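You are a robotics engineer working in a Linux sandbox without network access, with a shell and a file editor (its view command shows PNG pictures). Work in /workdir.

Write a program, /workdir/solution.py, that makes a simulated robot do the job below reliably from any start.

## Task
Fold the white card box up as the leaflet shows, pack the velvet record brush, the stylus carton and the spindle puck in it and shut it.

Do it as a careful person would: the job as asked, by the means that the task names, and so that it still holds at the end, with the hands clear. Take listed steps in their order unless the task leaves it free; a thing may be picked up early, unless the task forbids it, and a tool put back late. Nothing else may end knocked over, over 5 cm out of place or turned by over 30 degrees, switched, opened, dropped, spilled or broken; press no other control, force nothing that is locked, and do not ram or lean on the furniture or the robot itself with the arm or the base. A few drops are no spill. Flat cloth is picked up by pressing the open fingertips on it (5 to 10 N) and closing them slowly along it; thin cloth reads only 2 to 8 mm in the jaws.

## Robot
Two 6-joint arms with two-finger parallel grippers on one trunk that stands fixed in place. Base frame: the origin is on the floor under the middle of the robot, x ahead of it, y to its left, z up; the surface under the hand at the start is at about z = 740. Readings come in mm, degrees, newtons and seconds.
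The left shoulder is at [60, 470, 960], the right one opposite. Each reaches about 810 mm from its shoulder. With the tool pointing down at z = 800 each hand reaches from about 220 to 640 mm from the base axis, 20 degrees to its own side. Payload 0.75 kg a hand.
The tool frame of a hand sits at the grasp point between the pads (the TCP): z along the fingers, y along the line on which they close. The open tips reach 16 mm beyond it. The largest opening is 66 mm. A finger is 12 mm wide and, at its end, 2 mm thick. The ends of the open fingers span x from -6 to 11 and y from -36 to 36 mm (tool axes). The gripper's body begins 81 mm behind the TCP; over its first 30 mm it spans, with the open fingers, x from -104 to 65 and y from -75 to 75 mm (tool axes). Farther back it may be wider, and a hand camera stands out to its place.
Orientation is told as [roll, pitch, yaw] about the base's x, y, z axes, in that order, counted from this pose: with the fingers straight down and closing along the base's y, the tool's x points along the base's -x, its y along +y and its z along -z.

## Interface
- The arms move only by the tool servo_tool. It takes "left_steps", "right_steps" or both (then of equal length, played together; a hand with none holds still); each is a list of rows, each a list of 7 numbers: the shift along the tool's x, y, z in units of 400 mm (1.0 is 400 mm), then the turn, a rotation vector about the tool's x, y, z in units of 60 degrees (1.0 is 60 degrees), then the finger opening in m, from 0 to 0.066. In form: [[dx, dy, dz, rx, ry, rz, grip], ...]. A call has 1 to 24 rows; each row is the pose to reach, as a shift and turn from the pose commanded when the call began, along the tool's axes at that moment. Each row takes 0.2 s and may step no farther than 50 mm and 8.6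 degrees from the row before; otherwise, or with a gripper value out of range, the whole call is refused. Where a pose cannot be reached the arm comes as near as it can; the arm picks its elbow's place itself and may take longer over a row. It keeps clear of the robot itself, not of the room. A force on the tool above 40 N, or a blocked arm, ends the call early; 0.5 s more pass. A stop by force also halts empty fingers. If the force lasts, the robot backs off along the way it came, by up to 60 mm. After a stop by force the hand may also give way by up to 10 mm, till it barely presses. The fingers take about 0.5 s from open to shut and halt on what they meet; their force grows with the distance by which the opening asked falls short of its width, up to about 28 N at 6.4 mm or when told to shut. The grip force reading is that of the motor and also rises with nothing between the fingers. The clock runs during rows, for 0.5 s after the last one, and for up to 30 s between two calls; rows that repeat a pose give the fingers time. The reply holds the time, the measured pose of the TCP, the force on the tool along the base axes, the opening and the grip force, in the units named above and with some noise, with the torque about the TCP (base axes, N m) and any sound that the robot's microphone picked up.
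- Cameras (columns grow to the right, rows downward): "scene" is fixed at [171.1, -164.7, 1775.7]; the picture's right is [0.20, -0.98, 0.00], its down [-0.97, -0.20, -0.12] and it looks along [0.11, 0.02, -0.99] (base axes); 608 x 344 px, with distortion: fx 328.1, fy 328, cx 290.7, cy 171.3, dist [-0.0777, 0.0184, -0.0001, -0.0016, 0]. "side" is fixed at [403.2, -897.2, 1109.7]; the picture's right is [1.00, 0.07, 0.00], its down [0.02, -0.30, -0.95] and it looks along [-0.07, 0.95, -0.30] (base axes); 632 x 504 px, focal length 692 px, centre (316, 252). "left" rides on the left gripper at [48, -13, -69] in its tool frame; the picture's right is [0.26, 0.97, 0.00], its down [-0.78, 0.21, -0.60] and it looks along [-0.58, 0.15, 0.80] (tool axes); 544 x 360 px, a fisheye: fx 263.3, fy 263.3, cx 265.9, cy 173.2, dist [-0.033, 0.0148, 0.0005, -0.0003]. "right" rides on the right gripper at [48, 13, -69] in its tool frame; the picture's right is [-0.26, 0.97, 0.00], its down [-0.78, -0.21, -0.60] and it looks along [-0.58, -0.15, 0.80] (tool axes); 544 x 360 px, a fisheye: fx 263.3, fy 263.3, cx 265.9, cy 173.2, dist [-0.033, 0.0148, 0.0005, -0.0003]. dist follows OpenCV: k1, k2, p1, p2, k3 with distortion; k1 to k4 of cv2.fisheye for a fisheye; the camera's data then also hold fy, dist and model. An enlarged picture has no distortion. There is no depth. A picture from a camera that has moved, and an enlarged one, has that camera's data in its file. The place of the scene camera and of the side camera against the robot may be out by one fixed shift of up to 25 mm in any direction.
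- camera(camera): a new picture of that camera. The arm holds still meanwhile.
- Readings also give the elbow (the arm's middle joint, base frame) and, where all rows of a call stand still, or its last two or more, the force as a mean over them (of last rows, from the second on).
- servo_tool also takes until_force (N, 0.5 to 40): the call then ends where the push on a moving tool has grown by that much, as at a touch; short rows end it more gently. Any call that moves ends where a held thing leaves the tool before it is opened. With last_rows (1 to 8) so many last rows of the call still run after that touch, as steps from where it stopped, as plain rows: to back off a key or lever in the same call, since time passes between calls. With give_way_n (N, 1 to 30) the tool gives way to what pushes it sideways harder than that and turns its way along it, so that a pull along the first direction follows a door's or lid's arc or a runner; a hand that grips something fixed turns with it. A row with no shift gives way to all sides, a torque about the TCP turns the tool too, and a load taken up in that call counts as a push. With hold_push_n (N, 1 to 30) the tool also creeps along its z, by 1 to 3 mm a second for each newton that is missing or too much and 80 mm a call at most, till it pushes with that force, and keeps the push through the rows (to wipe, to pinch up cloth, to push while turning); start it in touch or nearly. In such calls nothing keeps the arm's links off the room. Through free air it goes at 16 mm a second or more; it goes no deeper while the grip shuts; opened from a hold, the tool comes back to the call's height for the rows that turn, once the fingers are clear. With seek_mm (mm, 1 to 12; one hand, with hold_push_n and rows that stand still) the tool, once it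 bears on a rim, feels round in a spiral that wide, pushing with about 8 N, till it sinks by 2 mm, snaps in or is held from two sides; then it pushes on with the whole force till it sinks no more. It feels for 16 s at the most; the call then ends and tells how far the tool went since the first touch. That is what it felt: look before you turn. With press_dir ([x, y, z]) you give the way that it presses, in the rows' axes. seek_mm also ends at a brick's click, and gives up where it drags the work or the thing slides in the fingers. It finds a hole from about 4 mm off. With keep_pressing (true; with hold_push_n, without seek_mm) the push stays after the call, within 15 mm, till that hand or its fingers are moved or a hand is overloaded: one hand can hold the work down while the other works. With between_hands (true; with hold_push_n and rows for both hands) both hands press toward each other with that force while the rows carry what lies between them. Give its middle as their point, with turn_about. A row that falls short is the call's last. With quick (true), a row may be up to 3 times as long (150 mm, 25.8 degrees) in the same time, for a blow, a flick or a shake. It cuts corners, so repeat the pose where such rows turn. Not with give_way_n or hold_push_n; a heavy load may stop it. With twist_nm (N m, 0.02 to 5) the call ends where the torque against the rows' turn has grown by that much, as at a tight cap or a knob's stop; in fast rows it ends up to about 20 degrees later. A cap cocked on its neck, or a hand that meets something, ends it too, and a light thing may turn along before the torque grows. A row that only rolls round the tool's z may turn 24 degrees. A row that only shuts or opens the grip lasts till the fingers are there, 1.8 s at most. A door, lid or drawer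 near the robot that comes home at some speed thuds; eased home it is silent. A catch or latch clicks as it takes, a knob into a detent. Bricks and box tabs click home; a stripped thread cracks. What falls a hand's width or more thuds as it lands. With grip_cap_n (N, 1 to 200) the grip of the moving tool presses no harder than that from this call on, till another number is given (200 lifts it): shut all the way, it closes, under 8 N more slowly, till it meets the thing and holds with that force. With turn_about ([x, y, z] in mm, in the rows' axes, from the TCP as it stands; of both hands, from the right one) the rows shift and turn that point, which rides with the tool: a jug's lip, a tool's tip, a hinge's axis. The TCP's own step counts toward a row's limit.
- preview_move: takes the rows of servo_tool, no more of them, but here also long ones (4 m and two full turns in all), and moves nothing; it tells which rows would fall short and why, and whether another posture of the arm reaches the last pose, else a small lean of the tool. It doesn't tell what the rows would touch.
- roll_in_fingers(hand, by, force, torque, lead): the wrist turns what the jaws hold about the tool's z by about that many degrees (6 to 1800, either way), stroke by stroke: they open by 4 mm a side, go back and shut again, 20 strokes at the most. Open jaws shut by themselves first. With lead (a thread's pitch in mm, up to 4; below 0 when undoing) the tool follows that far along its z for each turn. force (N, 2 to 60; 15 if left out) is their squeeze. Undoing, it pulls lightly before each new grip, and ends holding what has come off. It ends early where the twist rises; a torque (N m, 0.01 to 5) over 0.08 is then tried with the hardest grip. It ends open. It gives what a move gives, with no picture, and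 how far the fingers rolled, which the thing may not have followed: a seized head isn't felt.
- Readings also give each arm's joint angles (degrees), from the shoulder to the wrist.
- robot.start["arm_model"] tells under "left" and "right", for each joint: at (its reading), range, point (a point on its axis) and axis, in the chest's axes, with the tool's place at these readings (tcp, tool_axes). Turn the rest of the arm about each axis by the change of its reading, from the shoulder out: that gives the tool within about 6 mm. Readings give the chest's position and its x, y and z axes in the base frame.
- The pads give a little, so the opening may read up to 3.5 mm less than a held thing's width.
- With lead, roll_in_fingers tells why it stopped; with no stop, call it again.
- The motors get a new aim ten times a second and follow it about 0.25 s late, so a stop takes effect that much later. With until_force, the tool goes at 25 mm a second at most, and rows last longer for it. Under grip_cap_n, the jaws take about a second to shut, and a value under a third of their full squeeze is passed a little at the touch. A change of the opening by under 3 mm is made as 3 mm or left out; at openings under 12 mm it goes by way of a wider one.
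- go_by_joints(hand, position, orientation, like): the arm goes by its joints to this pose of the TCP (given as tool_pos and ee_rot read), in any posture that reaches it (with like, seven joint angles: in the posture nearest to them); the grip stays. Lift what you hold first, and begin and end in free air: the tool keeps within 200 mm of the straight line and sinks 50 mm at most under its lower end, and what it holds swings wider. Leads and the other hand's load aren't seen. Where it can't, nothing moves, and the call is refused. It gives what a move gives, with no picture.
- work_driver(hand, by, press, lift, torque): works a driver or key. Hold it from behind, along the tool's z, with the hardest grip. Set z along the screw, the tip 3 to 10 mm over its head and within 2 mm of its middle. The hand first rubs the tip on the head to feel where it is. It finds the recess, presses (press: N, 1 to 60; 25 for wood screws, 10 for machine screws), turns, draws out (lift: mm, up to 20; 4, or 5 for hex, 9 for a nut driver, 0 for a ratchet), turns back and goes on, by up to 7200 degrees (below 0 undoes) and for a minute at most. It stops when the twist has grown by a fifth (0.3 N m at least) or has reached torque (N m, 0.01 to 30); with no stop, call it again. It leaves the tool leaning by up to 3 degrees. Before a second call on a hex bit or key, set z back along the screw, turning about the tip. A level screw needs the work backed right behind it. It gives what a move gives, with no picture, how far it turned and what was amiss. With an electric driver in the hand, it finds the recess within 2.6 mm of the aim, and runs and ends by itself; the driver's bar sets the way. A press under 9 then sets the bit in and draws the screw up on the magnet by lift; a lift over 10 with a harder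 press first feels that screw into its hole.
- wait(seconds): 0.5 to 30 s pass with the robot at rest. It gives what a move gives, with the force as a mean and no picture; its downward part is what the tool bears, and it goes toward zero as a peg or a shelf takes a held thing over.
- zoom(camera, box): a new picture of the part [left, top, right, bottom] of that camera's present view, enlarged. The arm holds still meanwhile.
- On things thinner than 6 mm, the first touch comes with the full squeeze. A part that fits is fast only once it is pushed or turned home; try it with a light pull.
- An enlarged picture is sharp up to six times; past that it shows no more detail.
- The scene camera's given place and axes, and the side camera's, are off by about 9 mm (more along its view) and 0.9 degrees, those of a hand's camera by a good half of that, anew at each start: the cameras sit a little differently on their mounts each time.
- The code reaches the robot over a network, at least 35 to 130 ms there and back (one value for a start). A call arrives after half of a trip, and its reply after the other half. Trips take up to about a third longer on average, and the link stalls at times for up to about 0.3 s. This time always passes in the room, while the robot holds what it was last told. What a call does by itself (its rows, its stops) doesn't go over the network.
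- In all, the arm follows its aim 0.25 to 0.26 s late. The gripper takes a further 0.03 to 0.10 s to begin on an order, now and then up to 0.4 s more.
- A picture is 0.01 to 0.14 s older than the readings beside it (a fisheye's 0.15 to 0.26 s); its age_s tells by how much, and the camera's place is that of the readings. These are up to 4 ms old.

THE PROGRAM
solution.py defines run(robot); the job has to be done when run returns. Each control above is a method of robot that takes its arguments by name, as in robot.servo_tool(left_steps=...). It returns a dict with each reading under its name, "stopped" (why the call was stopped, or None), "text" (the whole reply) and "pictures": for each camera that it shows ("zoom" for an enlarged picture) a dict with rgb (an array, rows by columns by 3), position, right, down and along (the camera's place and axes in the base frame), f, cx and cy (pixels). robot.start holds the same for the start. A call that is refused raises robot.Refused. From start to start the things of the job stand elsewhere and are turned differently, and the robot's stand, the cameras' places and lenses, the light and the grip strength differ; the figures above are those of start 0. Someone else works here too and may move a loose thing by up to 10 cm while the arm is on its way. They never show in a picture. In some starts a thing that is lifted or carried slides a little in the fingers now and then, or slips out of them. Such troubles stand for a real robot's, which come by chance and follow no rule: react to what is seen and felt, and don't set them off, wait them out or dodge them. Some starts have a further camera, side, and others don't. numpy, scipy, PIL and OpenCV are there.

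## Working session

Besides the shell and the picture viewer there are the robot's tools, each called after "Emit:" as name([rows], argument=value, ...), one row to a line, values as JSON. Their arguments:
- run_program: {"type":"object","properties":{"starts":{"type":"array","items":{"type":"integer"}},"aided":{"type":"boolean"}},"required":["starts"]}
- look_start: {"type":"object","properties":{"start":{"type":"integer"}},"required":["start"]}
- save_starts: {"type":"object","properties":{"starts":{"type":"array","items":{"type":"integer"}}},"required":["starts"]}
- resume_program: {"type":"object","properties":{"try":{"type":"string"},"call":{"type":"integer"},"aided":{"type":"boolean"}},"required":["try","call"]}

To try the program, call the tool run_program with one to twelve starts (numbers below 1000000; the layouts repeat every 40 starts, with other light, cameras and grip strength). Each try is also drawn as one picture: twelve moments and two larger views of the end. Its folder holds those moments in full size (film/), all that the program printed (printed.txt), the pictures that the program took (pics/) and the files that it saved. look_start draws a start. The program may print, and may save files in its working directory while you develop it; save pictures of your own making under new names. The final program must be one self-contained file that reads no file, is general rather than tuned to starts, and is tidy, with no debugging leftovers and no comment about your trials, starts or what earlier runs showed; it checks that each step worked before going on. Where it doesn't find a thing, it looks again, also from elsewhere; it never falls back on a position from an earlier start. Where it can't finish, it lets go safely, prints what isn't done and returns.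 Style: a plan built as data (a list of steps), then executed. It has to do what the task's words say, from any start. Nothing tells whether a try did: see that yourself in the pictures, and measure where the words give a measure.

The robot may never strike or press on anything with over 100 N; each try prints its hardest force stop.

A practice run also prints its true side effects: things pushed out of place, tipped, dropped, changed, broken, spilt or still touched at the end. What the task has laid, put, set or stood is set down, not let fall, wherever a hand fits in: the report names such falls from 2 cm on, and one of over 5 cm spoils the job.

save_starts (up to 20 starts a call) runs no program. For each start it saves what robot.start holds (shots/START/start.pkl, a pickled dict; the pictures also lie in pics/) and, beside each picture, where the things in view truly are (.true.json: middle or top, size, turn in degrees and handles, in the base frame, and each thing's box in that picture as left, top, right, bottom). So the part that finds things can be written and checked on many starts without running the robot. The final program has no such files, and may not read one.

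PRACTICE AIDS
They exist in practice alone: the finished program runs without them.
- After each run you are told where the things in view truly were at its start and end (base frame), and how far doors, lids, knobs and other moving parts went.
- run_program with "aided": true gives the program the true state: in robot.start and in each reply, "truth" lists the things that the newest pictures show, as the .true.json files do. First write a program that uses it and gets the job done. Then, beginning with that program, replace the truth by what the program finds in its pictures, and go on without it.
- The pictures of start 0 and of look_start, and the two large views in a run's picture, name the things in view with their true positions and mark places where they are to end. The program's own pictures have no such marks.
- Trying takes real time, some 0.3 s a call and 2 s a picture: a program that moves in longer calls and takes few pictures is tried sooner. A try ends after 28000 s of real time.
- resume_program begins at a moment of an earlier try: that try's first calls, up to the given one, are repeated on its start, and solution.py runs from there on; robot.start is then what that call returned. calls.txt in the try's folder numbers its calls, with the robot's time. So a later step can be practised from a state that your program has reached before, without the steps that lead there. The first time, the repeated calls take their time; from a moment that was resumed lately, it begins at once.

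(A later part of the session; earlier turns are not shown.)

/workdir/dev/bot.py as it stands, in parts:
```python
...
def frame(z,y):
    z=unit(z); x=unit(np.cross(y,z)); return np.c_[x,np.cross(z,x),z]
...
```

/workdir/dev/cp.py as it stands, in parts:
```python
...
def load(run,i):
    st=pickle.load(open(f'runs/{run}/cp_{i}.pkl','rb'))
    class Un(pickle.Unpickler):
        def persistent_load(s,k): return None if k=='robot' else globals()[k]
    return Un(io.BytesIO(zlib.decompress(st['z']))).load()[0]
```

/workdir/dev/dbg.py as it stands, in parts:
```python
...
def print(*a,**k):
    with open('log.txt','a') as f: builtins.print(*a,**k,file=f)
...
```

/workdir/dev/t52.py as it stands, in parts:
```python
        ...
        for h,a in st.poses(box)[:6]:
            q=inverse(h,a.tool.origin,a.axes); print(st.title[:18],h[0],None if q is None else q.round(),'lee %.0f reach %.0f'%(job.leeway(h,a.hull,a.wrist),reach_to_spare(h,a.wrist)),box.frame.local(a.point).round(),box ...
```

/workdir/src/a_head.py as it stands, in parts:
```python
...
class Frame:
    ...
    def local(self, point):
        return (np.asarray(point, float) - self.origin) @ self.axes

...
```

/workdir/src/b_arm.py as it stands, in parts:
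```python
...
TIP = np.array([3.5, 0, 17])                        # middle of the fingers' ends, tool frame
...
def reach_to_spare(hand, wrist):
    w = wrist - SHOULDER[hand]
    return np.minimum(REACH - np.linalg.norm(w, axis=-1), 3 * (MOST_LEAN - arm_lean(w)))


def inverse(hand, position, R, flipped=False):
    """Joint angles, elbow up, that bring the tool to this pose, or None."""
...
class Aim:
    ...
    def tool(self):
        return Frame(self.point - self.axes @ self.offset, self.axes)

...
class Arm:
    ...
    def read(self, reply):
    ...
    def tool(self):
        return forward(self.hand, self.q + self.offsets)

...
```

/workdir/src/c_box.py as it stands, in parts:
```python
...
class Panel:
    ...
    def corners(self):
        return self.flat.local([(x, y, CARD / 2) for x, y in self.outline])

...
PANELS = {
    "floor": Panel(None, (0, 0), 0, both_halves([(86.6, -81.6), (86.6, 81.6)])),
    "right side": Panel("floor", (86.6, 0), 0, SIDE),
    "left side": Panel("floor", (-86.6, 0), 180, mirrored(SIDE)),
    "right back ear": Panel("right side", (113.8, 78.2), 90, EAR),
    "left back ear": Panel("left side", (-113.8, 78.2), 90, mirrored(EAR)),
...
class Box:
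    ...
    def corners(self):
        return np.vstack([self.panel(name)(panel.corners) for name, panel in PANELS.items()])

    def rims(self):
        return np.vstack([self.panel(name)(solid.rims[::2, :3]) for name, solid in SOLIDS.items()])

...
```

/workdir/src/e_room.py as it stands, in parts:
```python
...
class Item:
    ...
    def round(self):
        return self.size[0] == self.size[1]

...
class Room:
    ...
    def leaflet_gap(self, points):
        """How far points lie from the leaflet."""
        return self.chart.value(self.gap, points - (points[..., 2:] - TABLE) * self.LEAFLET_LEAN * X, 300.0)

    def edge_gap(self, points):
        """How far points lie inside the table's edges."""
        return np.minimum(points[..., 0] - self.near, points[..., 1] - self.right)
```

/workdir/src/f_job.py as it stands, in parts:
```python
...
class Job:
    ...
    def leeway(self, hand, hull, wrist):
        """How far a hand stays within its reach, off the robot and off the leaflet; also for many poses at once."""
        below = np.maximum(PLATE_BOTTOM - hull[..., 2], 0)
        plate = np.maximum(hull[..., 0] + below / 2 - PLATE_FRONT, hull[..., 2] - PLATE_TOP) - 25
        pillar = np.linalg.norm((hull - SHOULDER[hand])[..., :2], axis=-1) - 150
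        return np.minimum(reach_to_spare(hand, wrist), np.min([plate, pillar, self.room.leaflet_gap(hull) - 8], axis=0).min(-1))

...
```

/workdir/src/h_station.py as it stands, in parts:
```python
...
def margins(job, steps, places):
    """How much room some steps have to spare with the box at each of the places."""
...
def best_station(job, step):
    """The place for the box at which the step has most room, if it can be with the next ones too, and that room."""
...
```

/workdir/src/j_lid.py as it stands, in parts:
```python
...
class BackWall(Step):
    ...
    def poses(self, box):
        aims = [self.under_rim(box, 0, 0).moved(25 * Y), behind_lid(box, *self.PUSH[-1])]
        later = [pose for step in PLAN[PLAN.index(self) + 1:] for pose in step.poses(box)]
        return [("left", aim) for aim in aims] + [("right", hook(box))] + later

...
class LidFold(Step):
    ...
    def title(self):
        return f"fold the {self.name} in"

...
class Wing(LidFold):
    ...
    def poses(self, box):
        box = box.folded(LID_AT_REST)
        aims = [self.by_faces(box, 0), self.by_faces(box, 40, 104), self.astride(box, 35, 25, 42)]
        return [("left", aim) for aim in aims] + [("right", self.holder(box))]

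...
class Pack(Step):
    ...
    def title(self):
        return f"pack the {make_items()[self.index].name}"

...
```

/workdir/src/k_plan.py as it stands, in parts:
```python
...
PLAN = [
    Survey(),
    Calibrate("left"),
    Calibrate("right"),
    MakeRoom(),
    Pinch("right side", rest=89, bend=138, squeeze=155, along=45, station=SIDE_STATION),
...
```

```bash
cd /workdir && sed -n 400,470p runs/122_start655/log.txt | cut -c1-200; echo; sed -n 560,600p runs/122_start670/log.txt | cut -c1-220; echo; sed -n 440,456p runs/122_start651/log.txt | cut -c1-220
```

```text
  457 squeeze_home:2203<do:2140 r [  2.6 -83.9  23.5] e [ 2.6 -0.6  8.5] F [-13 -18  12] o9.2/26.7 WT=79.9 IW=100.5
  458 squeeze_home:2206<do:2140 r [  0.5 -90.1  15.6] e [ 0.5 -0.1  0.6] F [11 12 -5] o29.8/0.0 FW=89.6 IW=99.2
  459 squeeze_home:2207<do:2140 r [  0.7 -90.9  94.2] e [ 0.7 -0.9 -0.8] F [-2 -1 -6] o29.8/0.1 
  460 let_go:1326<do:2141 l [-1.2 39.1 28. ] e [-0.1  0.5 -0.6] F [ 8 -7 -6] o0.0/22.2 
  462 travel:1290<watch:1239 l [  6.5 310.6 244.2] e [ 0.3  0.7 -0.8] F [ 9 -4  0] o65.9/0.2 
  464 travel:1290<watch:1239 r [  -5.1 -271.2  149.8] e [ 0.3 -1.2 -0.2] F [11  6  0] o65.9/0.1 
* 466 look:1233<do:2148 l+r ok 443/477 at [405.2  11.    1.8] d[6.2 9.  1.8] WT=87(-7~0.2) IW=92(+7~0.2)
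  467 travel:1290<press:1313 r [ -1.7 -76.3  60.6] e [-1.7 -0.3 -1.7] F [-1 -1  4] o0.0/25.7 
  468 press:1315<do:2149 r [ -1.  -74.8  56.3] e [-1.   1.2 -0. ] F [ 6  6 21] o0.0/25.9 WT=90.4 IW=88.8
  470 let_go:1326<do:2151 r [ -0.4 -75.5  81.8] e [ 0.7 -0.7  0.6] F [ 1  2 -5] o0.0/26.2 WT=91.6 IW=87.6
#### 12 fold the flap call 470 t=1134.9
  471 travel:1290<watch:1239 r [  -8.  -270.5  149.3] e [ 0.3 -0.6 -0.7] F [11  6 -2] o65.9/0.1 
  472 travel:1290<hover:1299 l [  1.4 302.   94.5] e [ 1.4  0.2 -0.5] F [1 0 3] o65.9/0.1 
* 474 look:1233<approach:1306 l+r ok 241/260 at [405.2  10.6   1.7] d[6.2 8.6 1.7] RBE=90(+2~1.4) WT=87(+5~0.2) IW=92(-5~0.2)
  475 travel:1290<press:1313 l [  0.2 271.2   8.6] e [ 0.2 -0.5 -0.4] F [ 2 -1  4] o65.9/0.2 
  476 press:1315<set_on:1914 l [  0.5 272.    2. ] e [ 0.5  0.3 -1. ] F [ 6 -5 20] o65.7/0.1 
  477 stroke:1949<do:1896 l [  0.3 272.5   2.3] e [-0.2  0.6  0.3] F [ 1  4 18] o60.9/8.7 box=(399,3,742,0,0)
  478 stroke:1950<do:1896 l [  0.9 273.9   3.3] e [0.4 2.  0.6] F [-5  6 20] o55.4/6.8 FL=44.6
  479 come_off:1930<do:1902 l [  0.8 275.8   3.3] e [0.3 3.8 0.6] F [ 3 -2 11] o58.2/0.1 FL=18.0
  480 come_off:1931<do:1902 l [  0.7 271.6  11.3] e [ 0.2 -0.4  0.7] F [ 8 -5 -5] o65.9/0.0 
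  481 travel:1290<hover:1299 l [  0.5 305.8  93.7] e [ 0.   0.8 -1.3] F [-1  0 -7] o65.9/0.0 
* 483 look:1233<do:1905 l+r ok 252/271 at [405.3  10.6   1.9] d[6.3 8.6 0.9] RBE=90(+2~1.7) WT=87(+5~0.2) IW=92(-5~0.2) FL=18(+0~1.3)
#### 13 fold the back wall and the lid up call 483 t=1159.6
> slide [405.3  10.6   1.9] -> [400.  -2.   9.]
  484 travel:1290<hover:1299 l [  0.1 235.6 110.4] e [0.1 0.6 0.4] F [-7  5  1] o65.9/0.1 
  486 travel:1290<hover:1299 r [-45.6  -0.  108.6] e [-0.6 -0.  -1.4] F [ -7 -10   0] o65.9/0.0 
* 488 look:1233<slide:1752 l+r ok 261/278 at [406.   10.7   1.9] d[7.  8.7 0.9] WT=87(+5~0.2) IW=93(-5~0.2)
  489 travel:1290<press:1313 l [ -0.6 234.1   8.8] e [ 0.2 -0.9 -0.2] F [-3  2  2] o0.0/25.3 
  490 press:1315<slide:1756 l [ -1.5 234.9   2.5] e [-0.7 -0.1 -0.5] F [ 3 -1 18] o0.0/25.5 
  491 travel:1290<press:1313 r [-47.3   0.9   8.4] e [-1.6  0.9 -0.6] F [0 2 3] o0.0/25.5 
  492 press:1315<slide:1756 r [-47.1   0.7   3.9] e [-1.4  0.7  0.9] F [ 9 12 18] o0.0/25.8 
  493 slide:1764<slide:2752 l [-34.  221.    2.6] e [3.  0.5 0.1] F [12 -2 11] o0.0/25.6 box=(393,-11,741,5,0)
  493 slide:1764<slide:2752 r [-53.5 -17.8   3.6] e [-0.3 -0.2 -0.2] F [ 9 18 12] o0.0/25.5 
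  494 slide:1767<slide:2752 l [-35.  220.7   2.7] e [4.9 0.8 0.2] F [15 -2 10] o0.0/25.8 
  494 slide:1767<slide:2752 r [-53.8 -18.1   3.5] e [-0.8 -0.8 -0.3] F [ 1  8 14] o0.0/25.3 
  495 let_go:1326<slide:1769 l [ -1.2 235.5  27.8] e [3.2 0.8 0.3] F [ 1  0 -6] o0.0/25.4 
  495 let_go:1326<slide:1769 r [-46.1   1.   28.6] e [ 0.8  0.1 -0.2] F [ 1  1 -6] o0.0/24.9 
  496 travel:1290<hover:1299 l [ -3.2 236.5 129.5] e [ 1.3  1.7 -0.5] F [ 0  0 -6] o65.7/0.1 
  497 travel:1290<hover:1299 r [-47.1   1.5 131.2] e [-0.3  0.6  1.2] F [-1 -1 -6] o65.7/0.0 
* 499 look:1233<slide:1772 l+r ok 257/285 at [400.3  -2.5   6.6] d[7.3 9.5 1.6] WT=87(+5~0.2) IW=93(-5~0.2)
  500 travel:1290<watch:1239 l [ 36.3 308.4 244.6] e [ 0.6  0.4 -0.4] F [-1 -1 -6] o65.7/0.0 
  502 travel:1290<hover:1299 r [  1.3 -81.  120.4] e [ 1.3 -0.3  0.4] F [12  6 -5] o65.7/0.2 
* 504 look:1233<approach:1306 r+l ok 354/392 at [398.3  -1.4   6.7] d[ 5.3 10.6  1.7] WT=87(+5~0.2) IW=93(-5~0.2) FL=20(-2~1.1)
  505 travel:1290<press:1313 r [  0.5 -75.1  64.1] e [0.5 0.9 1.8] F [-3 -3  6] o13.2/0.1 
  506 press:1315<hold_down:1994 r [  0.1 -75.1  54.6] e [ 0.1  0.9 -1.7] F [ 0  1 11] o14.7/2.7 
* 507 look:1233<do:2273 l ok 220/256 at [399.5  -0.1   6.8] d[ 6.5 10.9  1.8] WT=87(+5~0.2) IW=93(-5~0.2)
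  509 travel:1290<do:2276 l [  0.9 352.6   2.4] e [ 0.9  1.4 -1.1] F [0 0 4] o0.0/25.5 
  511 do:2280 l [  0.4 158.7 195.5] e [ 0.4  0.8 -0.4] F [-4  5  2] o0.0/25.9 box=(393,-13,744,5,2) LID=23.9 FL=20.7
  512 do:2281 l [ -1.  143.9   4.3] e [-1.   0.5  0.3] F [-5  4  6] o0.0/25.9 box=(393,-14,742,5,0) BW=17.8 LID=54.5
  514 do:2282 l [ 2.2 76.1 54.7] e [ 2.2 -1.7  6.5] F [-9 12 14] o0.0/25.8 box=(395,-15,741,4,0) BW=90.5 LID=37.2
  515 do:2283 l [ -0.8 231.3  40.4] e [-0.8 -0.  -0.4] F [ 6 -4 -9] o0.0/25.3 BW=43.7
  516 unhook:2225<do:2284 r [  0.8 -76.   57.8] e [2.1 0.1 3.1] F [ 8  3 -6] o28.3/0.0 
  517 let_go:1326<unhook:2226 r [  -1.3 -131.7   76.4] e [ 0.  -0.5  1.8] F [10  5 -7] o28.3/0.1 
  518 travel:1290<watch:1239 l [ 35.9 309.3 244.1] e [-0.5  1.5 -0.9] F [ 1  0 -5] o65.9/0.0 FL=19.7
  519 travel:1290<watch:1239 r [ -31.  -268.5  149.7] e [ 0.7 -0.4 -0.3] F [ 0  0 -6] o65.9/0.0 
* 521 look:1233<do:2286 l+r ok 164/173 at [400.8  -6.8   5.6] d[5.8 8.2 1.6] WT=87(+5~0.2) IW=93(-5~0.2) BW=41(+2~1.1) LID=39(-2~1.4) FL=17(+2~3.3)
#### 14 fold the right wing in call 521 t=1256.8
> slide [400.8  -6.8   5.6] -> [408.  -6.  12.]
  523 travel:1290<hover:1299 l [  0.2  44.6 110.2] e [ 0.2 -0.4  0.2] F [ 0 -1  4] o65.9/0.0 
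  524 travel:1290<slide:1751 r [-109.8 -416.   250.5] e [ 1.8 -1.7  0.5] F [10  1  2] o65.9/0.1 
* 525 look:1233<slide:1752 l ok 95/109 at [401.2  -6.3   5.7] d[6.2 8.7 1.7] WT=87(+5~0.2) IW=93(-5~0.2) LID=39(-2~1.6) FL=18(+2~3.5)
  526 travel:1290<press:1313 l [-0.5 44.3  9.6] e [-0.1 -0.2  0.6] F [ 0 -2  3] o0.0/23.6 
  527 press:1315<slide:1756 l [-1.  44.5  3.5] e [-0.6  0.   0.5] F [-3  6 16] o0.0/23.9 
  528 slide:1764<slide:2752 l [ 7.4 45.3  3.4] e [1.5 1.1 0. ] F [-13  10  14] o0.0/23.7 box=(403,-14,741,5,0) BW=42.4 LID=35.8
  529 let_go:1326<slide:1769 l [-0.  42.9 28. ] e [ 0.9 -1.6 -0.5] F [ 3 -3 -6] o0.0/23.5 
  530 travel:1290<hover:1299 l [ -2.   44.2 129.3] e [-1.1 -0.3 -0.7] F [0 0 3] o65.9/0.0 
* 531 look:1233<slide:1772 l ok 99/115 at [410.3  -4.8   6.1] d[7.3 9.2 1.1] WT=87(+5~0.2) IW=93(-5~0.2)
> slide [410.3  -4.8   6.1] -> [408.  -6.  12.]
  532 travel:1290<hover:1299 l [ -0.4  44.5 110.1] e [-0.4 -0.5  0.1] F [ 1 -2  3] o65.9/0.1 
* 533 look:1233<slide:1752 l ok 95/106 at [410.3  -4.9   6. ] d[7.3 9.1 1. ] WT=87(+5~0.2) IW=93(-5~0.2)
  534 travel:1290<press:1313 l [ 0.  45.2  8.9] e [ 0.   0.1 -0.1] F [0 1 4] o0.0/25.2 

  608 press:1315<hold_down:1994 r [-0.8  4.2  2.9] e [-0.8 -0.8 -0.1] F [ 8 10 20] o0.0/25.9 
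  610 travel:1290<reach_in:2316 l [124.7 153.3 184.6] e [ 0.4 -1.  -0.7] F [-19  10  -4] o35.9/0.0 
  611 reach_in:2317<turn_in:2375 l [111.7 144.6 148.6] e [-0.3 -1.5  0.5] F [ 18 -11   1] o35.9/0.0 
  612 turn_in:2376<do:2365 l [111.5 144.7 148.9] e [-0.5 -1.4  0.8] F [16 -8  0] o1.8/32.7 
  614 turn_in:2378<do:2365 l [ 64.5 149.7 146. ] e [ 1.  -0.  -0.4] F [ 12 -10  -3] o1.8/33.6 RW=127.3 LID=30.5 FL=6.3
  615 turn_in:2379<do:2365 l [ 91.9 139.3 150.8] e [-0.4  0.7  0.5] F [-15  11  -1] o1.8/32.9 BW=39.2 RW=70.0
  616 turn_in:2380<do:2365 l [ 91.4 126.5 153.9] e [-0.9 -0.5  0.9] F [-14  12  -2] o33.8/0.1 RW=68.3
  617 turn_in:2381<do:2365 l [ 97.5 126.  200.8] e [ 0.5 -0.2  3.1] F [-13  10  -5] o33.8/0.1 
  619 travel:1290<look_down:2308 l [ -0.  170.3 284.3] e [-0.   0.3 -0.7] F [10 -6  4] o65.8/0.0 FL=14.4
* 620 look:1233<look_down:2312 l ok 134/161 at [365.9  19.4   3.3] d[-7.1 -1.6 -0.7] WT=87(+3~0.2) IW=92(-3~0.2) BW=39(+1~1.0) LID=30(+1~1.5) RW=68(+0~1.1)
  622 travel:1290<reach_in:2316 l [126.2 158.9 186.1] e [0.7 0.1 0.5] F [ 2 -1  4] o48.9/0.1 
  623 reach_in:2317<squeeze:2385 l [117.  144.4 149.6] e [-0.3  0.8  0.2] F [ 3 -1  4] o48.9/0.1 
  624 squeeze:2386<do:2363 l [ 73.  137.6 152.1] e [ 3.6  1.1 -0.1] F [15 -7 -3] o46.0/0.2 RW=111.9 LID=29.4
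  625 squeeze:2387<do:2363 l [ 69.4 140.4 151.6] e [5.1 1.5 0.3] F [11 -3 -4] o29.4/1.0 RW=118.8 LID=28.2
!! stopped stopped in row 8 (left hand): the held thing left the tool; the commanded pose is now the measured one
!! stopped stopped in row 1 (left hand): the held thing left the tool; the commanded pose is now the measured one
!! stopped stopped in row 1 (left hand): the held thing left the tool; the commanded pose is now the measured one
!! stopped stopped in row 1 (left hand): the held thing left the tool; the commanded pose is now the measured one
  629 squeeze:2388<do:2363 l [ 59.9 161.4 143.8] e [0. 0. 0.] F [ 0  0 -1] o10.4/4.3 box=(370,22,741,5,0) RW=159.9 LID=30.6
While trying to fold the right wing in: stopped in row 1 (left hand): the held thing left the tool; the commanded pose is now the measured one
  630 withdraw:1346<recover:1350 l [ 67.8 179.9 185.2] e [-0.7  1.1  0.8] F [-1  0 -7] o40.8/0.1 box=(367,24,741,10,0) RW=89.5
  631 withdraw:1346<recover:1350 r [-4.1 -1.4 99.4] e [ 0.  -0.2 -0.6] F [ 0 -1 -7] o0.0/25.8 
  633 travel:1290<watch:1239 l [ 17.6 309.9 244.8] e [-0.3  0.4 -0.2] F [ 4 -1  5] o65.8/0.1 BW=37.6
  636 travel:1290<watch:1239 r [ -15.1 -269.9  149.9] e [ 0.5 -0.3 -0.1] F [ 5  4 -4] o66.0/0.1 
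* 638 look:1233<look_again:1245 l+r ok 171/195 at [359.7  22.1   9.2] d[-7.3 -1.9 -0.8] WT=87(+3~0.2) IW=92(-3~0.2) BW=35(+3~1.4) LID=36(-7~1.9) RW=90(-0~1.1)
  639 travel:1290<watch:1239 l [ 50.  306.1 245.9] e [0.6 0.  0.9] F [10 -6  2] o65.8/0.1 
  641 travel:1290<hover:1299 r [  2.   10.5 120.6] e [1.2 1.  0.6] F [-10 -12   0] o66.0/0.1 
* 643 look:1233<approach:1306 r+l ok 140/157 at [360.   22.    9.2] d[-7.  -2.  -0.8] WT=87(+3~0.2) IW=92(-3~0.2) LID=35(-5~1.5) FL=17(-2~2.6)
  644 travel:1290<press:1313 r [-1.3  6.4  9.2] e [-1.3  1.4  0.2] F [2 3 4] o0.0/23.3 
  645 press:1315<hold_down:1994 r [-2.9  5.8  2.9] e [-2.9  0.8 -0.1] F [ 0  1 18] o0.0/23.2 
  646 travel:1290<reach_in:2316 l [115.5 144.2 188.6] e [ 0.9 -0.3  0.3] F [-10   6  -1] o60.6/0.1 
  647 reach_in:2317<squeeze:2385 l [106.4 131.4 151.6] e [ 0.   0.8 -0.1] F [ 4 -1  4] o60.6/0.0 
  648 squeeze:2386<do:2363 l [ 71.  135.1 150.8] e [1.6 1.1 0.3] F [13 -7 -1] o45.5/0.0 RW=111.1
  649 squeeze:2387<do:2363 l [ 67.1 137.3 150.4] e [2.8 0.8 0.8] F [ 0  2 -5] o29.4/0.9 RW=122.4
  650 squeeze:2388<do:2363 l [ 53.3 156.1 144.5] e [3.  2.2 1.1] F [ 8 -6 -3] o9.9/2.6 RW=165.4
  652 squeeze:2390<do:2363 l [106.6 130.7 151.9] e [0.4 0.3 0.1] F [-11   6  -2] o60.8/0.0 BW=36.6 RW=96.1
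  656 travel:1290<look_down:2308 l [ -0.5 170.1 284.7] e [-0.5  0.1 -0.3] F [ 9 -7  3] o65.8/0.0 
* 657 look:1233<look_down:2312 l ok 123/143 at [360.2  22.1   9.9] d[-5.8 -1.9 -0.1] WT=87(+3~0.2) IW=92(-3~0.2) BW=35(+1~1.4) LID=32(-2~1.9) RW=95(+1~1.2)
  658 let_go:1326<do:2371 r [-1.1  5.1 27.5] e [ 1.9 -0.6 -0.4] F [ 2  1 -6] o0.0/23.4 
#### 15 fold the left wing in call 658 t=1569.6
  660 travel:1290<watch:1239 l [ 52.3 305.4 245.1] e [-0.8 -0.   0.1] F [-8  6 -5] o65.8/0.1 

  510 travel:1290<press:1313 r [-2.2  5.3  8.9] e [-2.2  0.3 -0.1] F [0 1 3] o0.0/26.0 
  511 press:1315<hold_down:1994 r [-2.8  4.7  3.3] e [-2.8 -0.3  0.3] F [-1 -1 20] o0.0/26.2 
  513 travel:1290<reach_in:2316 l [124.2 161.3 183.1] e [-0.2 -0.1  0.2] F [-19  11  -4] o35.9/0.0 
  514 reach_in:2317<turn_in:2375 l [110.8 151.  146.9] e [-1.2 -0.6  0.7] F [ 20 -11   0] o35.9/0.0 
  515 turn_in:2376<do:2365 l [110.7 151.1 147.2] e [-1.3 -0.5  1. ] F [ 18 -11   0] o2.0/32.7 
  517 turn_in:2378<do:2365 l [ 65.3 150.5 146.6] e [1.8 0.9 0.1] F [ 13 -10  -2] o2.0/33.5 LID=30.3 FL=4.0 RW=127.4
  518 turn_in:2379<do:2365 l [ 91.1 139.4 151. ] e [-1.2  0.8  0.7] F [-16  14  -1] o2.0/32.9 BW=39.0 RW=70.0
  519 turn_in:2380<do:2365 l [ 91.5 126.3 153.2] e [-0.8 -0.6  0.2] F [-14  14  -3] o33.9/0.1 RW=68.3
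  520 turn_in:2381<do:2365 l [ 97.7 126.8 196.3] e [ 0.7  0.7 -1.4] F [-17  15  -6] o33.9/0.0 
  522 travel:1290<look_down:2308 l [  0.2 169.5 284.7] e [ 0.2 -0.5 -0.3] F [ 9 -7  3] o65.9/0.1 FL=13.2
* 523 look:1233<look_down:2312 l FAIL 53/228 at [393.4   5.3   4.6] d[-0.6  6.3  1.6] WT=87(+3~0.2) IW=93(-3~0.2) BW=40(-1~0.8) LID=35(-5~1.0) RW=69(-1~5.0) FL=22(-9~3.3)
While trying to fold the right wing in: the box is not seen where it should be
  524 withdraw:1346<recover:1350 r [ -2.7  -2.9 100. ] e [ 1.3 -1.3  0. ] F [-2 -2 -6] o0.0/26.2 
  526 travel:1290<watch:1239 l [ 25.1 308.3 245.5] e [ 0.4 -0.7  0.5] F [-5  2 -1] o65.9/0.0 
  528 travel:1290<watch:1239 r [ -21.5 -270.1  150.3] e [ 0.  -1.   0.3] F [ 8  5 -3] o65.9/0.1 
* 530 look:1233<look_again:1245 l+r ok 169/174 at [392.3   5.3   4.8] d[-1.7  6.3  1.8] WT=87(+3~0.2) IW=93(-3~0.2) BW=38(+1~1.1) LID=31(-1~1.3) RW=67(+1~1.1) FL=18(-4~2.3)
  531 travel:1290<watch:1239 l [ 25.2 310.5 242.1] e [-0.8  1.6 -2.9] F [11 -6  2] o65.9/0.1 
```

```bash
cd /workdir && sed -n 150,405p src/b_arm.py
```

```text
        x, y, z = self.tool.local(points).T
        y, back = abs(y), TIP[2] - z
        fingers = [-back, back - 98, self.span / 2 - y, 0.9 * (y - self.span / 2 - 1.3 - 0.45 * back),
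                   x - np.minimum(8.5 + 0.31 * back, 28), np.maximum(-1.5 - 0.58 * back, -38) - x]
        rail = [98 - back, y - 75, abs(x) - 30]
        block = [98 - back, y - 45, x - 65, -125 - x]
        camera = [72 - back, y - 35, abs(x - 50) - 22]
        return min(np.max(part, axis=0).min(initial=999) for part in (fingers, rail, block, camera))

    def moved(self, shift, **changes):
        return replace(self, point=self.point + shift, **changes)

    def seen_as(self, other):
        """The same pose, told by the point of the hand that the other aim uses."""
        same = replace(self, finger=other.finger, corner=other.corner)
        return replace(same, point=self.tool(same.offset))

    def toward(self, other, t):
        start = self.seen_as(other)

        def mix(a, b):
            return np.asarray(a) * (1 - t) + np.asarray(b) * t

        return replace(other, point=mix(start.point, other.point), span=mix(self.span, other.span),
                       axes=self.axes @ turn(turn_of(self.axes.T @ other.axes) * t),
                       grip=mix(self.opening, other.opening), push=mix(self.push, other.push))


class Arm:
    """One arm: its readings, its calibration and what it was last told."""

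    def __init__(self, hand, reply):
        self.hand = hand
        self.offsets = np.zeros(6)      # true joint angles less the readings
        self.mount = np.zeros(6)        # shift and turn of the hand's camera from its nominal place
        self.slack = Slack()
        self.bias = np.zeros(6)         # what the slack misses at this place
        self.way = np.zeros(6)          # the way each joint last moved
        self.lead = np.zeros(6)         # how far the command runs ahead to exert a push
        self.adrift = True              # whether the commanded pose is known only roughly
        self.read(reply)
        self.aim, self.goal, self.sent = self.now(), self.q, self.q

    def read(self, reply):
        hand = self.hand
        coarse = np.array(reply[hand + "_joint angles"], float)[[0, 1, 3, 4, 5, 6]]
        R = Rotation.from_euler("xyz", reply[hand + "_ee_rot"], degrees=True).as_matrix() @ DOWN
        fine = inverse(hand, np.array(reply[hand + "_tool_pos"], float), R, coarse[4] < 0)
        self.q = coarse if fine is None or abs(fine - coarse).max() > 2 else fine
        self.force = np.array(reply[hand + "_wrist_force"], float)
        self.opening = reply[hand + "_opening"]
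        self.squeeze = reply[hand + "_finger_force"]

    def halted(self):
        """Take it that the robot has told the arm to stay where it is."""
        weight = own_weight(self.hand, self.q)
        self.sent, self.adrift = self.q + 0.7 * self.slack(np.zeros(6), weight, weight), True

    def rebase(self):
        """Take the measured pose as the aim."""
        self.goal = self.q.copy()
        self.lead, self.way, self.bias = np.zeros((3, 6))
        self.aim = replace(self.now(), grip=self.aim.opening)

    @property
    def tool(self):
        return forward(self.hand, self.q + self.offsets)

    def now(self, like=None):
        """The measured pose as an aim."""
        aim = Aim(self.tool(TIP), self.tool.axes, self.opening)
        return aim if like is None else aim.seen_as(like)

    def bodies(self):
        """The corners of convex bodies that enclose the upper arm, the forearm and the hand."""
        cube = 45 * np.array(list(product((-1, 1), repeat=3)))
        shoulder, elbow, wrist = (joint + cube for joint in chain(self.hand, self.q + self.offsets)[2][1:4])
        return [np.vstack(ends) for ends in ((shoulder, elbow), (elbow, wrist), (wrist, self.now().hull))]

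    def solve(self, aim):
        """Joint readings at which the hand is at the aim, or None."""
        q = inverse(self.hand, aim.tool.origin, aim.axes)
        if q is None:
            return None
        q = q - self.offsets
        return q if ((q > JOINT_RANGE[:, 0] + 4) & (q < JOINT_RANGE[:, 1] - 4)).all() else None

    def command(self, q, aim):
        """Joint angles to ask for so that the soft joints come to rest at q and exert the aim's push."""
        effort = joint_torques(self.hand, q + self.offsets, aim.point, np.asarray(aim.push))
        lead, weight = effort / STIFFNESS, own_weight(self.hand, q)
        self.way = np.clip(self.way + (q + lead - self.goal - self.lead) / 0.12, -1, 1)
        self.goal, self.lead, self.aim = q, lead, aim
        return q + lead + self.slack(self.way, weight, weight - effort) - self.bias

    def adopt(self):
        """Take the place where the hand has come to rest as its aim, and leave the command as it is."""
        self.aim = replace(self.now(self.aim), span=self.aim.span, grip=self.aim.grip, push=self.aim.push)
        self.bias += self.q - self.goal
        self.goal = self.q.copy()

    def line(self, aims, step, swing, start=None):
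        """Straight stretches through the aims, as (joint angles, aim) for each row."""
        path, last = [], start or self.aim
        for aim in aims:
            n = max(np.linalg.norm(aim.point - last.seen_as(aim).point) / step,
                    np.linalg.norm(turn_of(last.axes.T @ aim.axes)) / swing,
                    np.linalg.norm(np.subtract(aim.push, last.push)) / 6, abs(aim.span - last.span) / 14, 1)
            n = int(np.ceil(n - 1e-6))
            path += [last.toward(aim, i / n) for i in range(1, n)] + [aim]
            last = aim
        path = [(self.solve(aim), aim) for aim in path]
        if any(q is None for q, _ in path):
            raise Trouble(f"the {self.hand} hand does not reach {aims[-1].point.round()}")
        return path

    def sweep(self, start, aim):
        """Like line(), but straight in the joints' angles."""
        first, last = self.solve(start), self.solve(aim)
        if first is None or last is None:
            raise Trouble(f"the {self.hand} hand does not reach {aim.point.round()}")
        n = int(np.ceil(max(abs(last - first) @ [1 / 4.5, 1 / 4.5, 1 / 7.5, 1 / 14, 1 / 14, 1 / 14], 1)))
        return [(first + (last - first) * i / n, aim) for i in range(1, n + 1)]

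    def lifted(self, aim, height):
        """The aim raised to at least this height, and drawn in as far as the arm's reach asks."""
        aim = aim.moved(Z * max(height - aim.point[2], 0), push=np.zeros(3))
        shifts = np.arange(150)[:, None] * unit(SHOULDER[self.hand] - aim.wrist)
        return aim.moved(shifts[np.argmax(reach_to_spare(self.hand, aim.wrist + shifts) > -2)])

    def drawn_back(self, aim, distance):
        return self.lifted(aim.moved(-distance * aim.axes[:, 2]), 0)

    def rows(self, path):
        """Commanded joint angles and openings for a path, in steps that a row may take."""
        out, last = [], self.sent
        for q, aim in path:
            q = self.command(q, aim)
            a, b = forward(self.hand, last), forward(self.hand, q)
            n = int(max(np.linalg.norm(b.origin - a.origin) / 42,
                        np.linalg.norm(turn_of(a.axes.T @ b.axes)) / 7.5)) + 1
            out += [(last + (q - last) * i / n, aim.opening) for i in range(1, n + 1)]
            last = q
        return out

    def rejoining(self, rows):
        """Rows that are left after a halt, with one more that leads half way back to them."""
        q, opening = rows[0]
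        return [((self.sent + q) / 2, opening), *rows]

    def steps(self, rows):
        """Rows as servo_tool takes them: shifts and turns from the pose last commanded."""
        start, steps = forward(self.hand, self.sent), []
        for self.sent, opening in rows:
            tool = forward(self.hand, self.sent)
            steps.append([*start.local(tool.origin) / 400, *turn_of(start.axes.T @ tool.axes) / 60,
                          np.clip(opening, 0, WIDE) / 1000])
        return np.array(steps).tolist()


class Arms:
    """Moves the two arms along aims."""

    def __init__(self, robot):
        self.robot = robot
        self.arm = {hand: Arm(hand, robot.start) for hand in HANDS}
        self.heard = ""

    def __getitem__(self, hand):
        return self.arm[hand]

    def take(self, reply):
        self.heard += str(reply.get("heard", ""))
        for arm in self.arm.values():
            arm.read(reply)

    def wait(self, seconds):
        self.take(self.robot.wait(seconds=seconds))

    def anchor(self, hand):
        """Command an absolute pose close by, from which the relative rows can be reckoned."""
        arm = self.arm[hand]
        tool = forward(hand, arm.q)
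        position = tool.origin + 4 * unit(SHOULDER[hand] - tool.origin)
        angles = Rotation.from_matrix(tool.axes @ DOWN).as_euler("xyz", degrees=True)
        self.take(self.robot.go_by_joints(hand=hand, position=position.tolist(), orientation=angles.tolist()))
        arm.rebase()
        arm.sent = inverse(hand, position, tool.axes, arm.q[4] < 0)
        arm.adrift = False

    def play(self, paths, rest=1, carrying=False, **options):
        """Run the hands' paths, stretched to the same length, and rest for some rows at their ends.

        The robot halts both hands when card slips from between the fingers; unless they carry something, they go on.
        """
        count = max(map(len, paths.values()))
        rows = {hand: self.arm[hand].rows([path[i * len(path) // count] for i in range(count)] + path[-1:] * rest)
                for hand, path in paths.items()}
        first, halts = 0, 0
        while first < (count := max(map(len, rows.values()))):
            last = min(first + 24, count)
            steps = {hand + "_steps": self.arm[hand].steps([own[min(i, len(own) - 1)] for i in range(first, last)])
                     for hand, own in rows.items()}
            reply = self.robot.servo_tool(**steps, **options)
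            self.take(reply)
            fault = reply["stopped"] or next((key for key in reply if "out of reach" in key), None)
            if not fault:
                first, options = last, {}
                continue
            slip = re.search(r"row (\d+).*left the tool", fault)
            halts += 1
            for hand, arm in self.arm.items():
                if any(arm.aim.push):
                    rows.setdefault(hand, [(arm.sent, arm.aim.opening)])
                arm.halted()
            if carrying or not slip or halts > 3:
                for arm in self.arm.values():
                    arm.rebase()
                raise Trouble(fault)
            played = max(first + int(slip[1]) - 2, 0)
            rows = {hand: self.arm[hand].rejoining(own[min(played, len(own) - 1):]) for hand, own in rows.items()}
            first, options = 0, {}

    def move(self, hand, *aims, step=25.0, swing=6.0, **options):
        self.play({hand: self.arm[hand].line(aims, step, swing)}, **options)

    def move_both(self, aims, step, **options):
        """Straight moves of the hands, each through its own aims, that begin and end together."""
        self.play({hand: self.arm[hand].line(own, step, 3.0) for hand, own in aims.items()}, **options)

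    def stay(self, hand, rows=2, **options):
        arm = self.arm[hand]
        self.play({hand: [(arm.goal, arm.aim)]}, rows - 1, **options)

    def fly(self, hand, path):
        """A long move through free air, from which the joints' slack is learnt."""
        arm = self.arm[hand]
        arm.bias[:] = 0
        before = path[-2][0] if len(path) > 1 else arm.goal
        self.play({hand: path}, 2)
        if not arm.adrift:
            moving = np.flatnonzero(abs(arm.goal - before) > 0.12)
            arm.slack.learn(moving, arm.way, own_weight(hand, arm.q), arm.sent - arm.q)

    def settle(self, hand):
        """Nudge the joints if the hand has come to rest well off its aim."""
        arm = self.arm[hand]
        for _ in range(2):
            if np.linalg.norm((arm.tool(TIP) - arm.aim.tool(TIP)) * [1, 1, 0.7]) < 2.5:
                return
            error = arm.goal - arm.q
            off = abs(error) > [0.06, 0.06, 0.08, 0.15, 0.15, 0.3]
            arm.bias -= np.where(off, error, 0) * np.where(np.sign(error) != np.sign(arm.way), 0.5, 0.8)
            arm.way = np.where(off, np.sign(error), arm.way)
            self.stay(hand)
```

```bash
cd /workdir && ls runs/122_start655/ | head -40; cat dev/cp.py; sed -n 1,175p src/f_job.py
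```

```text
calls.txt
cp_0.pkl
cp_1.pkl
cp_10.pkl
cp_11.pkl
cp_12.pkl
cp_13.pkl
cp_2.pkl
cp_3.pkl
cp_4.pkl
cp_5.pkl
cp_6.pkl
cp_7.pkl
cp_8.pkl
cp_9.pkl
film
film.png
log.txt
pics
printed.txt
rec.pkl
solution.py
# load a checkpoint offline: job=load('089_start49',15)
exec(open('dev/off.py').read())
import io,zlib
def load(run,i):
    st=pickle.load(open(f'runs/{run}/cp_{i}.pkl','rb'))
    class Un(pickle.Unpickler):
        def persistent_load(s,k): return None if k=='robot' else globals()[k]
    return Un(io.BytesIO(zlib.decompress(st['z']))).load()[0]


# ---------------------------------------------------------------- looking and moving about

HOME = {"left": Aim(np.array([330.0, 430, 990]), DOWN, WIDE), "right": Aim(np.array([330.0, -430, 990]), DOWN, WIDE)}
MIDWAY = {hand: replace(HOME[hand], point=HOME[hand].point * [0.9, 0.15, 1]) for hand in HANDS}
CAMERA = {"left": Frame(np.array([48.0, -13, -69]), unit([-0.52, 0.13, 0.85])),
          "right": Frame(np.array([48.0, 13, -69]), unit([-0.52, -0.13, 0.85]))}
# searches for the box, as passes of (reach, swing, step)
IN_PLACE, NEAR_BY, FAR_OFF = [(0, 0, 1)], [(18, 6, 3)], [(120, 24, 8), (12, 5, 3)]
ANYWHERE, ANY_WAY_ROUND = [(260, 56, 10), (16, 6, 4)], [(260, 180, 12), (16, 6, 4)]
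UNSURE = [[], [(120, 18, 8)]]
# windows, in pixels, within which a camera that is not yet calibrated may show an edge
ROUGH, ROUGHER = (12, 7, 4, 3, 3), (36, 24, 15, 9, 5, 3, 3)


def other(hand):
    return HANDS[hand == "left"]


def fingertip(point, axes, span=0.0):
    """The fingers with their lowest corner at a point."""
    return Aim(point, axes, span, corner=float(np.clip(-axes[2, 0] * 30, -1, 1)))


def leaning(hand, point, lean):
    """A turn that leans a tool at this point back toward its shoulder."""
    return turn(np.cross(unit((point - SHOULDER[hand]) * [1, 1, 0]), Z) * lean)


def gaze(hand, target, axes, distance):
    """The aim from which the hand's camera has the target between its open fingers."""
    return Aim(target - axes @ (CAMERA[hand].origin + CAMERA[hand].axes * distance - TIP), axes, WIDE)


def lookout(hand, box):
    """Where a hand that has nothing else to do watches the box from."""
    frame = on_table(*np.clip(box.place, (330, -30, 0), (410, 110, 0)))
    if hand == "right":
        return Aim(frame(0, -270, 150), Rz(90) @ DOWN, WIDE)
    return Aim(frame(0, 310, 245), Rz(-90) @ DOWN, WIDE)


def apart(place, another):
    """By how much two places differ, at about a hand's breadth from their middle."""
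    return np.linalg.norm((np.asarray(place) - another) * [1, 1, 1.5])


class Job:
    """The robot with all that it has found out."""

    def __init__(self, robot):
        self.robot = robot
        self.arms = Arms(robot)
        self.tracker = Tracker()
        self.items = make_items()
        self.room = None
        self.calibrated = set()
        self.locked = set()             # creases that the front wall holds fast
        self.bends = Counter()          # how often each crease has been bent as far as the fingers take it

    @property
    def box(self):
        return self.tracker.box

    @property
    def ready(self):
        return self.calibrated == set(HANDS)

    def enough(self, crease, angle):
        """The angle at which a crease counts as folded: a little less once further bending has not helped."""
        return angle - 2 * np.clip(self.bends[crease] - 1, 0, 2)

    def trust(self, tracker):
        self.tracker = tracker
        for hand in HANDS:
            self.arms[hand].offsets = tracker.offsets(hand)

    def shoot(self, camera):
        picture = self.robot.camera(camera=camera)["pictures"][camera]
        view = View(camera, picture, self.arms[camera].q if camera in HANDS else None)
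        self.tracker.aim_view(view)
        if camera not in HANDS:
            view.behind_arms = view.silhouette([body for hand in HANDS for body in self.arms[hand].bodies()], 6)
        return view

    def overview(self):
        """The table as the scene camera shows it; each arm swings aside for a picture of what it hides."""
        self.go_home()
        view = self.shoot("scene")
        for hand in HANDS:
            self.travel(hand, MIDWAY[hand])
            view = view.filled_from(self.shoot("scene"))
            self.travel(hand, HOME[hand])
        return view

    def chart_room(self, overview):
        """Where the scene camera stands off to one side, the left hand looks at the leaflet instead."""
        front = overview
        if abs(overview.frame.origin[1]) > 400:
            self.travel("left", MIDWAY["left"])
            self.match([self.shoot("left")], (), UNSURE, ROUGH if self.ready else ROUGHER)
            self.travel("left", replace(MIDWAY["left"], axes=Ry(-38) @ DOWN))
            front = self.shoot("left")
            self.go_home()
        self.room = Room(overview, front, self.box)

    def match(self, views, ranges, searches, windows=(7, 4, 3, 3)):
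        """Fit the box to the views, after ever wider searches for its place. Returns whether it fits.

        Each of the ranges names creases that have moved, with the least and the most that their angles may be.
        Rims do not show against a pale background, so a poorer fit will do where the box has stayed in place.
        """
        moved = carried_by(*(name for group in ranges for name in group))
        best, most = None, 45
        for search in searches:
            trial = deepcopy(self.tracker)
            for name in CREASES:
                trial.loosen(name, 1.5 * (abs(self.box.angle[name]) > 4 and name not in self.locked))
            for reach, swing, step in search:
                trial.hunt(views, reach, swing, step, [name for name in PANELS if name not in moved])
            for group in ranges:
                trial.scan(views, group)
            panel, fits, bold = trial.fit(views, windows)
            if fits.sum() < most or any((fits[bold & (panel == name)] - 0.45).sum() <= -4 for name in moved):
                continue
            share = fits[bold].sum() / max(bold.sum(), 25)
            if share > 0.7:
                best = trial
                break
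            if share > 0.55 and self.ready and apart(trial.box.place, self.box.place) < 7:
                best, most = trial, fits.sum()
        if best:
            self.trust(best)
        return best is not None

    def look(self, *hands, ranges=(), held=False):
        """Find the box, and the angles of some creases within their ranges, with the hands' cameras."""
        views = [self.shoot(hand) for hand in hands]
        if not self.match(views, ranges, [IN_PLACE] * held + [NEAR_BY, FAR_OFF]):
            raise Trouble("the box is not seen where it should be")
        return views

    def watch(self, *hands):
        for hand in hands:
            self.travel(hand, lookout(hand, self.box))

    def look_again(self, ranges=()):
        """Find the box from the lookouts, if need be after a search of the whole table."""
        self.watch(*HANDS)
        with suppress(Trouble):
            return self.look(*HANDS, ranges=ranges)
        self.match([self.overview()], ranges, [FAR_OFF, ANYWHERE, ANY_WAY_ROUND])
        self.watch(*HANDS)
        return self.look(*HANDS, ranges=ranges)

    def obstacles(self, but=None):
        """Points on the box and on the things that lie about."""
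        tops = [item.outline() + Z * (item.level + item.size[2])
                for item in self.items if item is not but and item.place is not None]
        return np.vstack([self.box.rims(), *tops])

    def leeway(self, hand, hull, wrist):
        """How far a hand stays within its reach, off the robot and off the leaflet; also for many poses at once."""
        below = np.maximum(PLATE_BOTTOM - hull[..., 2], 0)
        plate = np.maximum(hull[..., 0] + below / 2 - PLATE_FRONT, hull[..., 2] - PLATE_TOP) - 25
        pillar = np.linalg.norm((hull - SHOULDER[hand])[..., :2], axis=-1) - 150
        return np.minimum(reach_to_spare(hand, wrist), np.min([plate, pillar, self.room.leaflet_gap(hull) - 8], axis=0).min(-1))

    def possible(self, hand, aim, spare=0.0):
        if self.leeway(hand, aim.hull, aim.wrist) < spare or aim.hull[2:, 2].min() < TABLE + 20:
            return False
        q = self.arms[hand].solve(aim)
        return q is not None and q[4] > 12
```

```bash
cd /workdir && cat > dev/t57.py <<'E'
exec(open('dev/cp.py').read())
job=load('122_start655',13); print(job.box.place)
for i in (12,13,14,15,16,17,20): print(i,best_station(job,PLAN[i]),margins(job,[PLAN[i]],np.array([job.box.place,[400,-2,9],[408,-6,12],[408,-6,6],[392,-6,6],[384,-6,6],[392,6,6]],float)).round())
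box=job.box; room=job.room
print('leaf',room.leaflet_gap(np.vstack([box.corners(), box.rims()[::3]])).min()-8,'edge',room.edge_gap(box.frame(PANELS['floor'].corners)))
for st in PLAN[14:18]:
  for h,a in st.poses(box)[:6]:
    q=inverse(h,a.tool.origin,a.axes); print(st.title[:18],h[0],None if q is None else q.round(),'lee %.0f reach %.0f'%(job.leeway(h,a.hull,a.wrist),reach_to_spare(h,a.wrist)),box.frame.local(a.point).round(),box.frame.local(a.tool(TIP)).round())
E
python3 dev/t57.py; ls runs/122_start655/film | head -20
```

```text
[400.8   -6.79   5.58]
12 (array([384., 110.,   0.]), np.float64(6.399999999999977)) [ -99.  -97. -107. -102.  -94.  -90.  -83.]
13 (array([400.,  -2.,   9.]), np.float64(10.701137357178197)) [-4. 11. 12. -8.  5. -2.  6.]
14 (array([408.,  -6.,  12.]), np.float64(13.224306780117331)) [-4. 11. 13. -8.  5. -2.  6.]
15 (array([392.,   6.,   0.]), np.float64(14.399999999999977)) [16. 11. 15. 22.  6. -2.  6.]
16 (array([392.,   6.,   0.]), np.float64(14.399999999999977)) [16. 11. 15. 22.  6. -2.  6.]
17 (array([392.,   6.,   0.]), np.float64(11.838639963362994)) [16. 11. 12. 12.  6. -2.  6.]
20 (array([392.,   6.,   0.]), np.float64(11.838639963362994)) [16. 11. 12. 12.  6. -2.  6.]
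leaf 236.4375 edge [203.93 188.06  15.68  31.55]
fold the right win l [29. 53. 37. 19. 99. 34.] lee 7 reach 7 [112. 142. 150.] [112. 142. 150.]
fold the right win l [ 34.  59.  24.  11. 106.  -0.] lee -4 reach -4 [105. 130. 152.] [105. 130. 152.]
fold the right win l [  29.   46.   50.   17.   87. -141.] lee 27 reach 27 [117. 120. 154.] [120. 144. 149.]
fold the right win r [ 49.  49.  76.  20.  39. 130.] lee 47 reach 47 [0. 5. 3.] [ 1. 10.  5.]
fold the left wing l [ 66.   6. 116. -20.  43. -94.] lee 70 reach 174 [-112.  142.  150.] [-112.  142.  150.]
fold the left wing l [ 65.  13. 103. -14.  57. -61.] lee 77 reach 153 [-105.  130.  152.] [-105.  130.  152.]
fold the left wing l [ 62.   6. 116.  -9.  43.  69.] lee 63 reach 176 [-117.  120.  154.] [-120.  144.  149.]
fold the left wing r [ 49.  49.  76.  20.  39. 130.] lee 47 reach 47 [0. 5. 3.] [ 1. 10.  5.]
fold the flap in l [47. 26. 71. -4. 87. 53.] lee 73 reach 73 [ -0. 148. 209.] [ -0. 148. 209.]
fold the flap in l [ 51.  47.  66. -28. 112.  57.] lee 52 reach 52 [  0. 234. 133.] [  0. 234. 133.]
fold the flap in r [ 31.  38. 101.  73.  44. -31.] lee 79 reach 79 [  0. -76.  56.] [ -0. -81.  51.]
pack the velvet re l [ 27.  25. 120.  78.  35. -34.] lee 108 reach 117 [ -0. 148.  78.] [ -0. 171.  58.]
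pack the velvet re l [ 40.  34. 103.  71.  30. -14.] lee 92 reach 92 [-0. 41. 78.] [-0. 63. 58.]
pack the velvet re r [ 31.  38. 101.  73.  44. -31.] lee 79 reach 79 [  0. -76.  56.] [ -0. -81.  51.]
pack the velvet re r [35. 29. 96. 44. 46.  0.] lee 106 reach 106 [ -0. -86. 106.] [ -0. -86. 106.]
pack the velvet re r [48. 45. 69.  0. 67. 43.] lee 59 reach 59 [ -0. -78.  56.] [  0. -68.  56.]
pack the velvet re r [53. 56. 44.  0. 80. 53.] lee 17 reach 17 [ 0.  0. 70.] [ 0.  0. 70.]
00_0s.png
01_76s.png
02_169s.png
03_259s.png
04_449s.png
05_692s.png
06_952s.png
07_1310s.png
08_1803s.png
09_1876s.png
10_1968s.png
11_2205s.png
```

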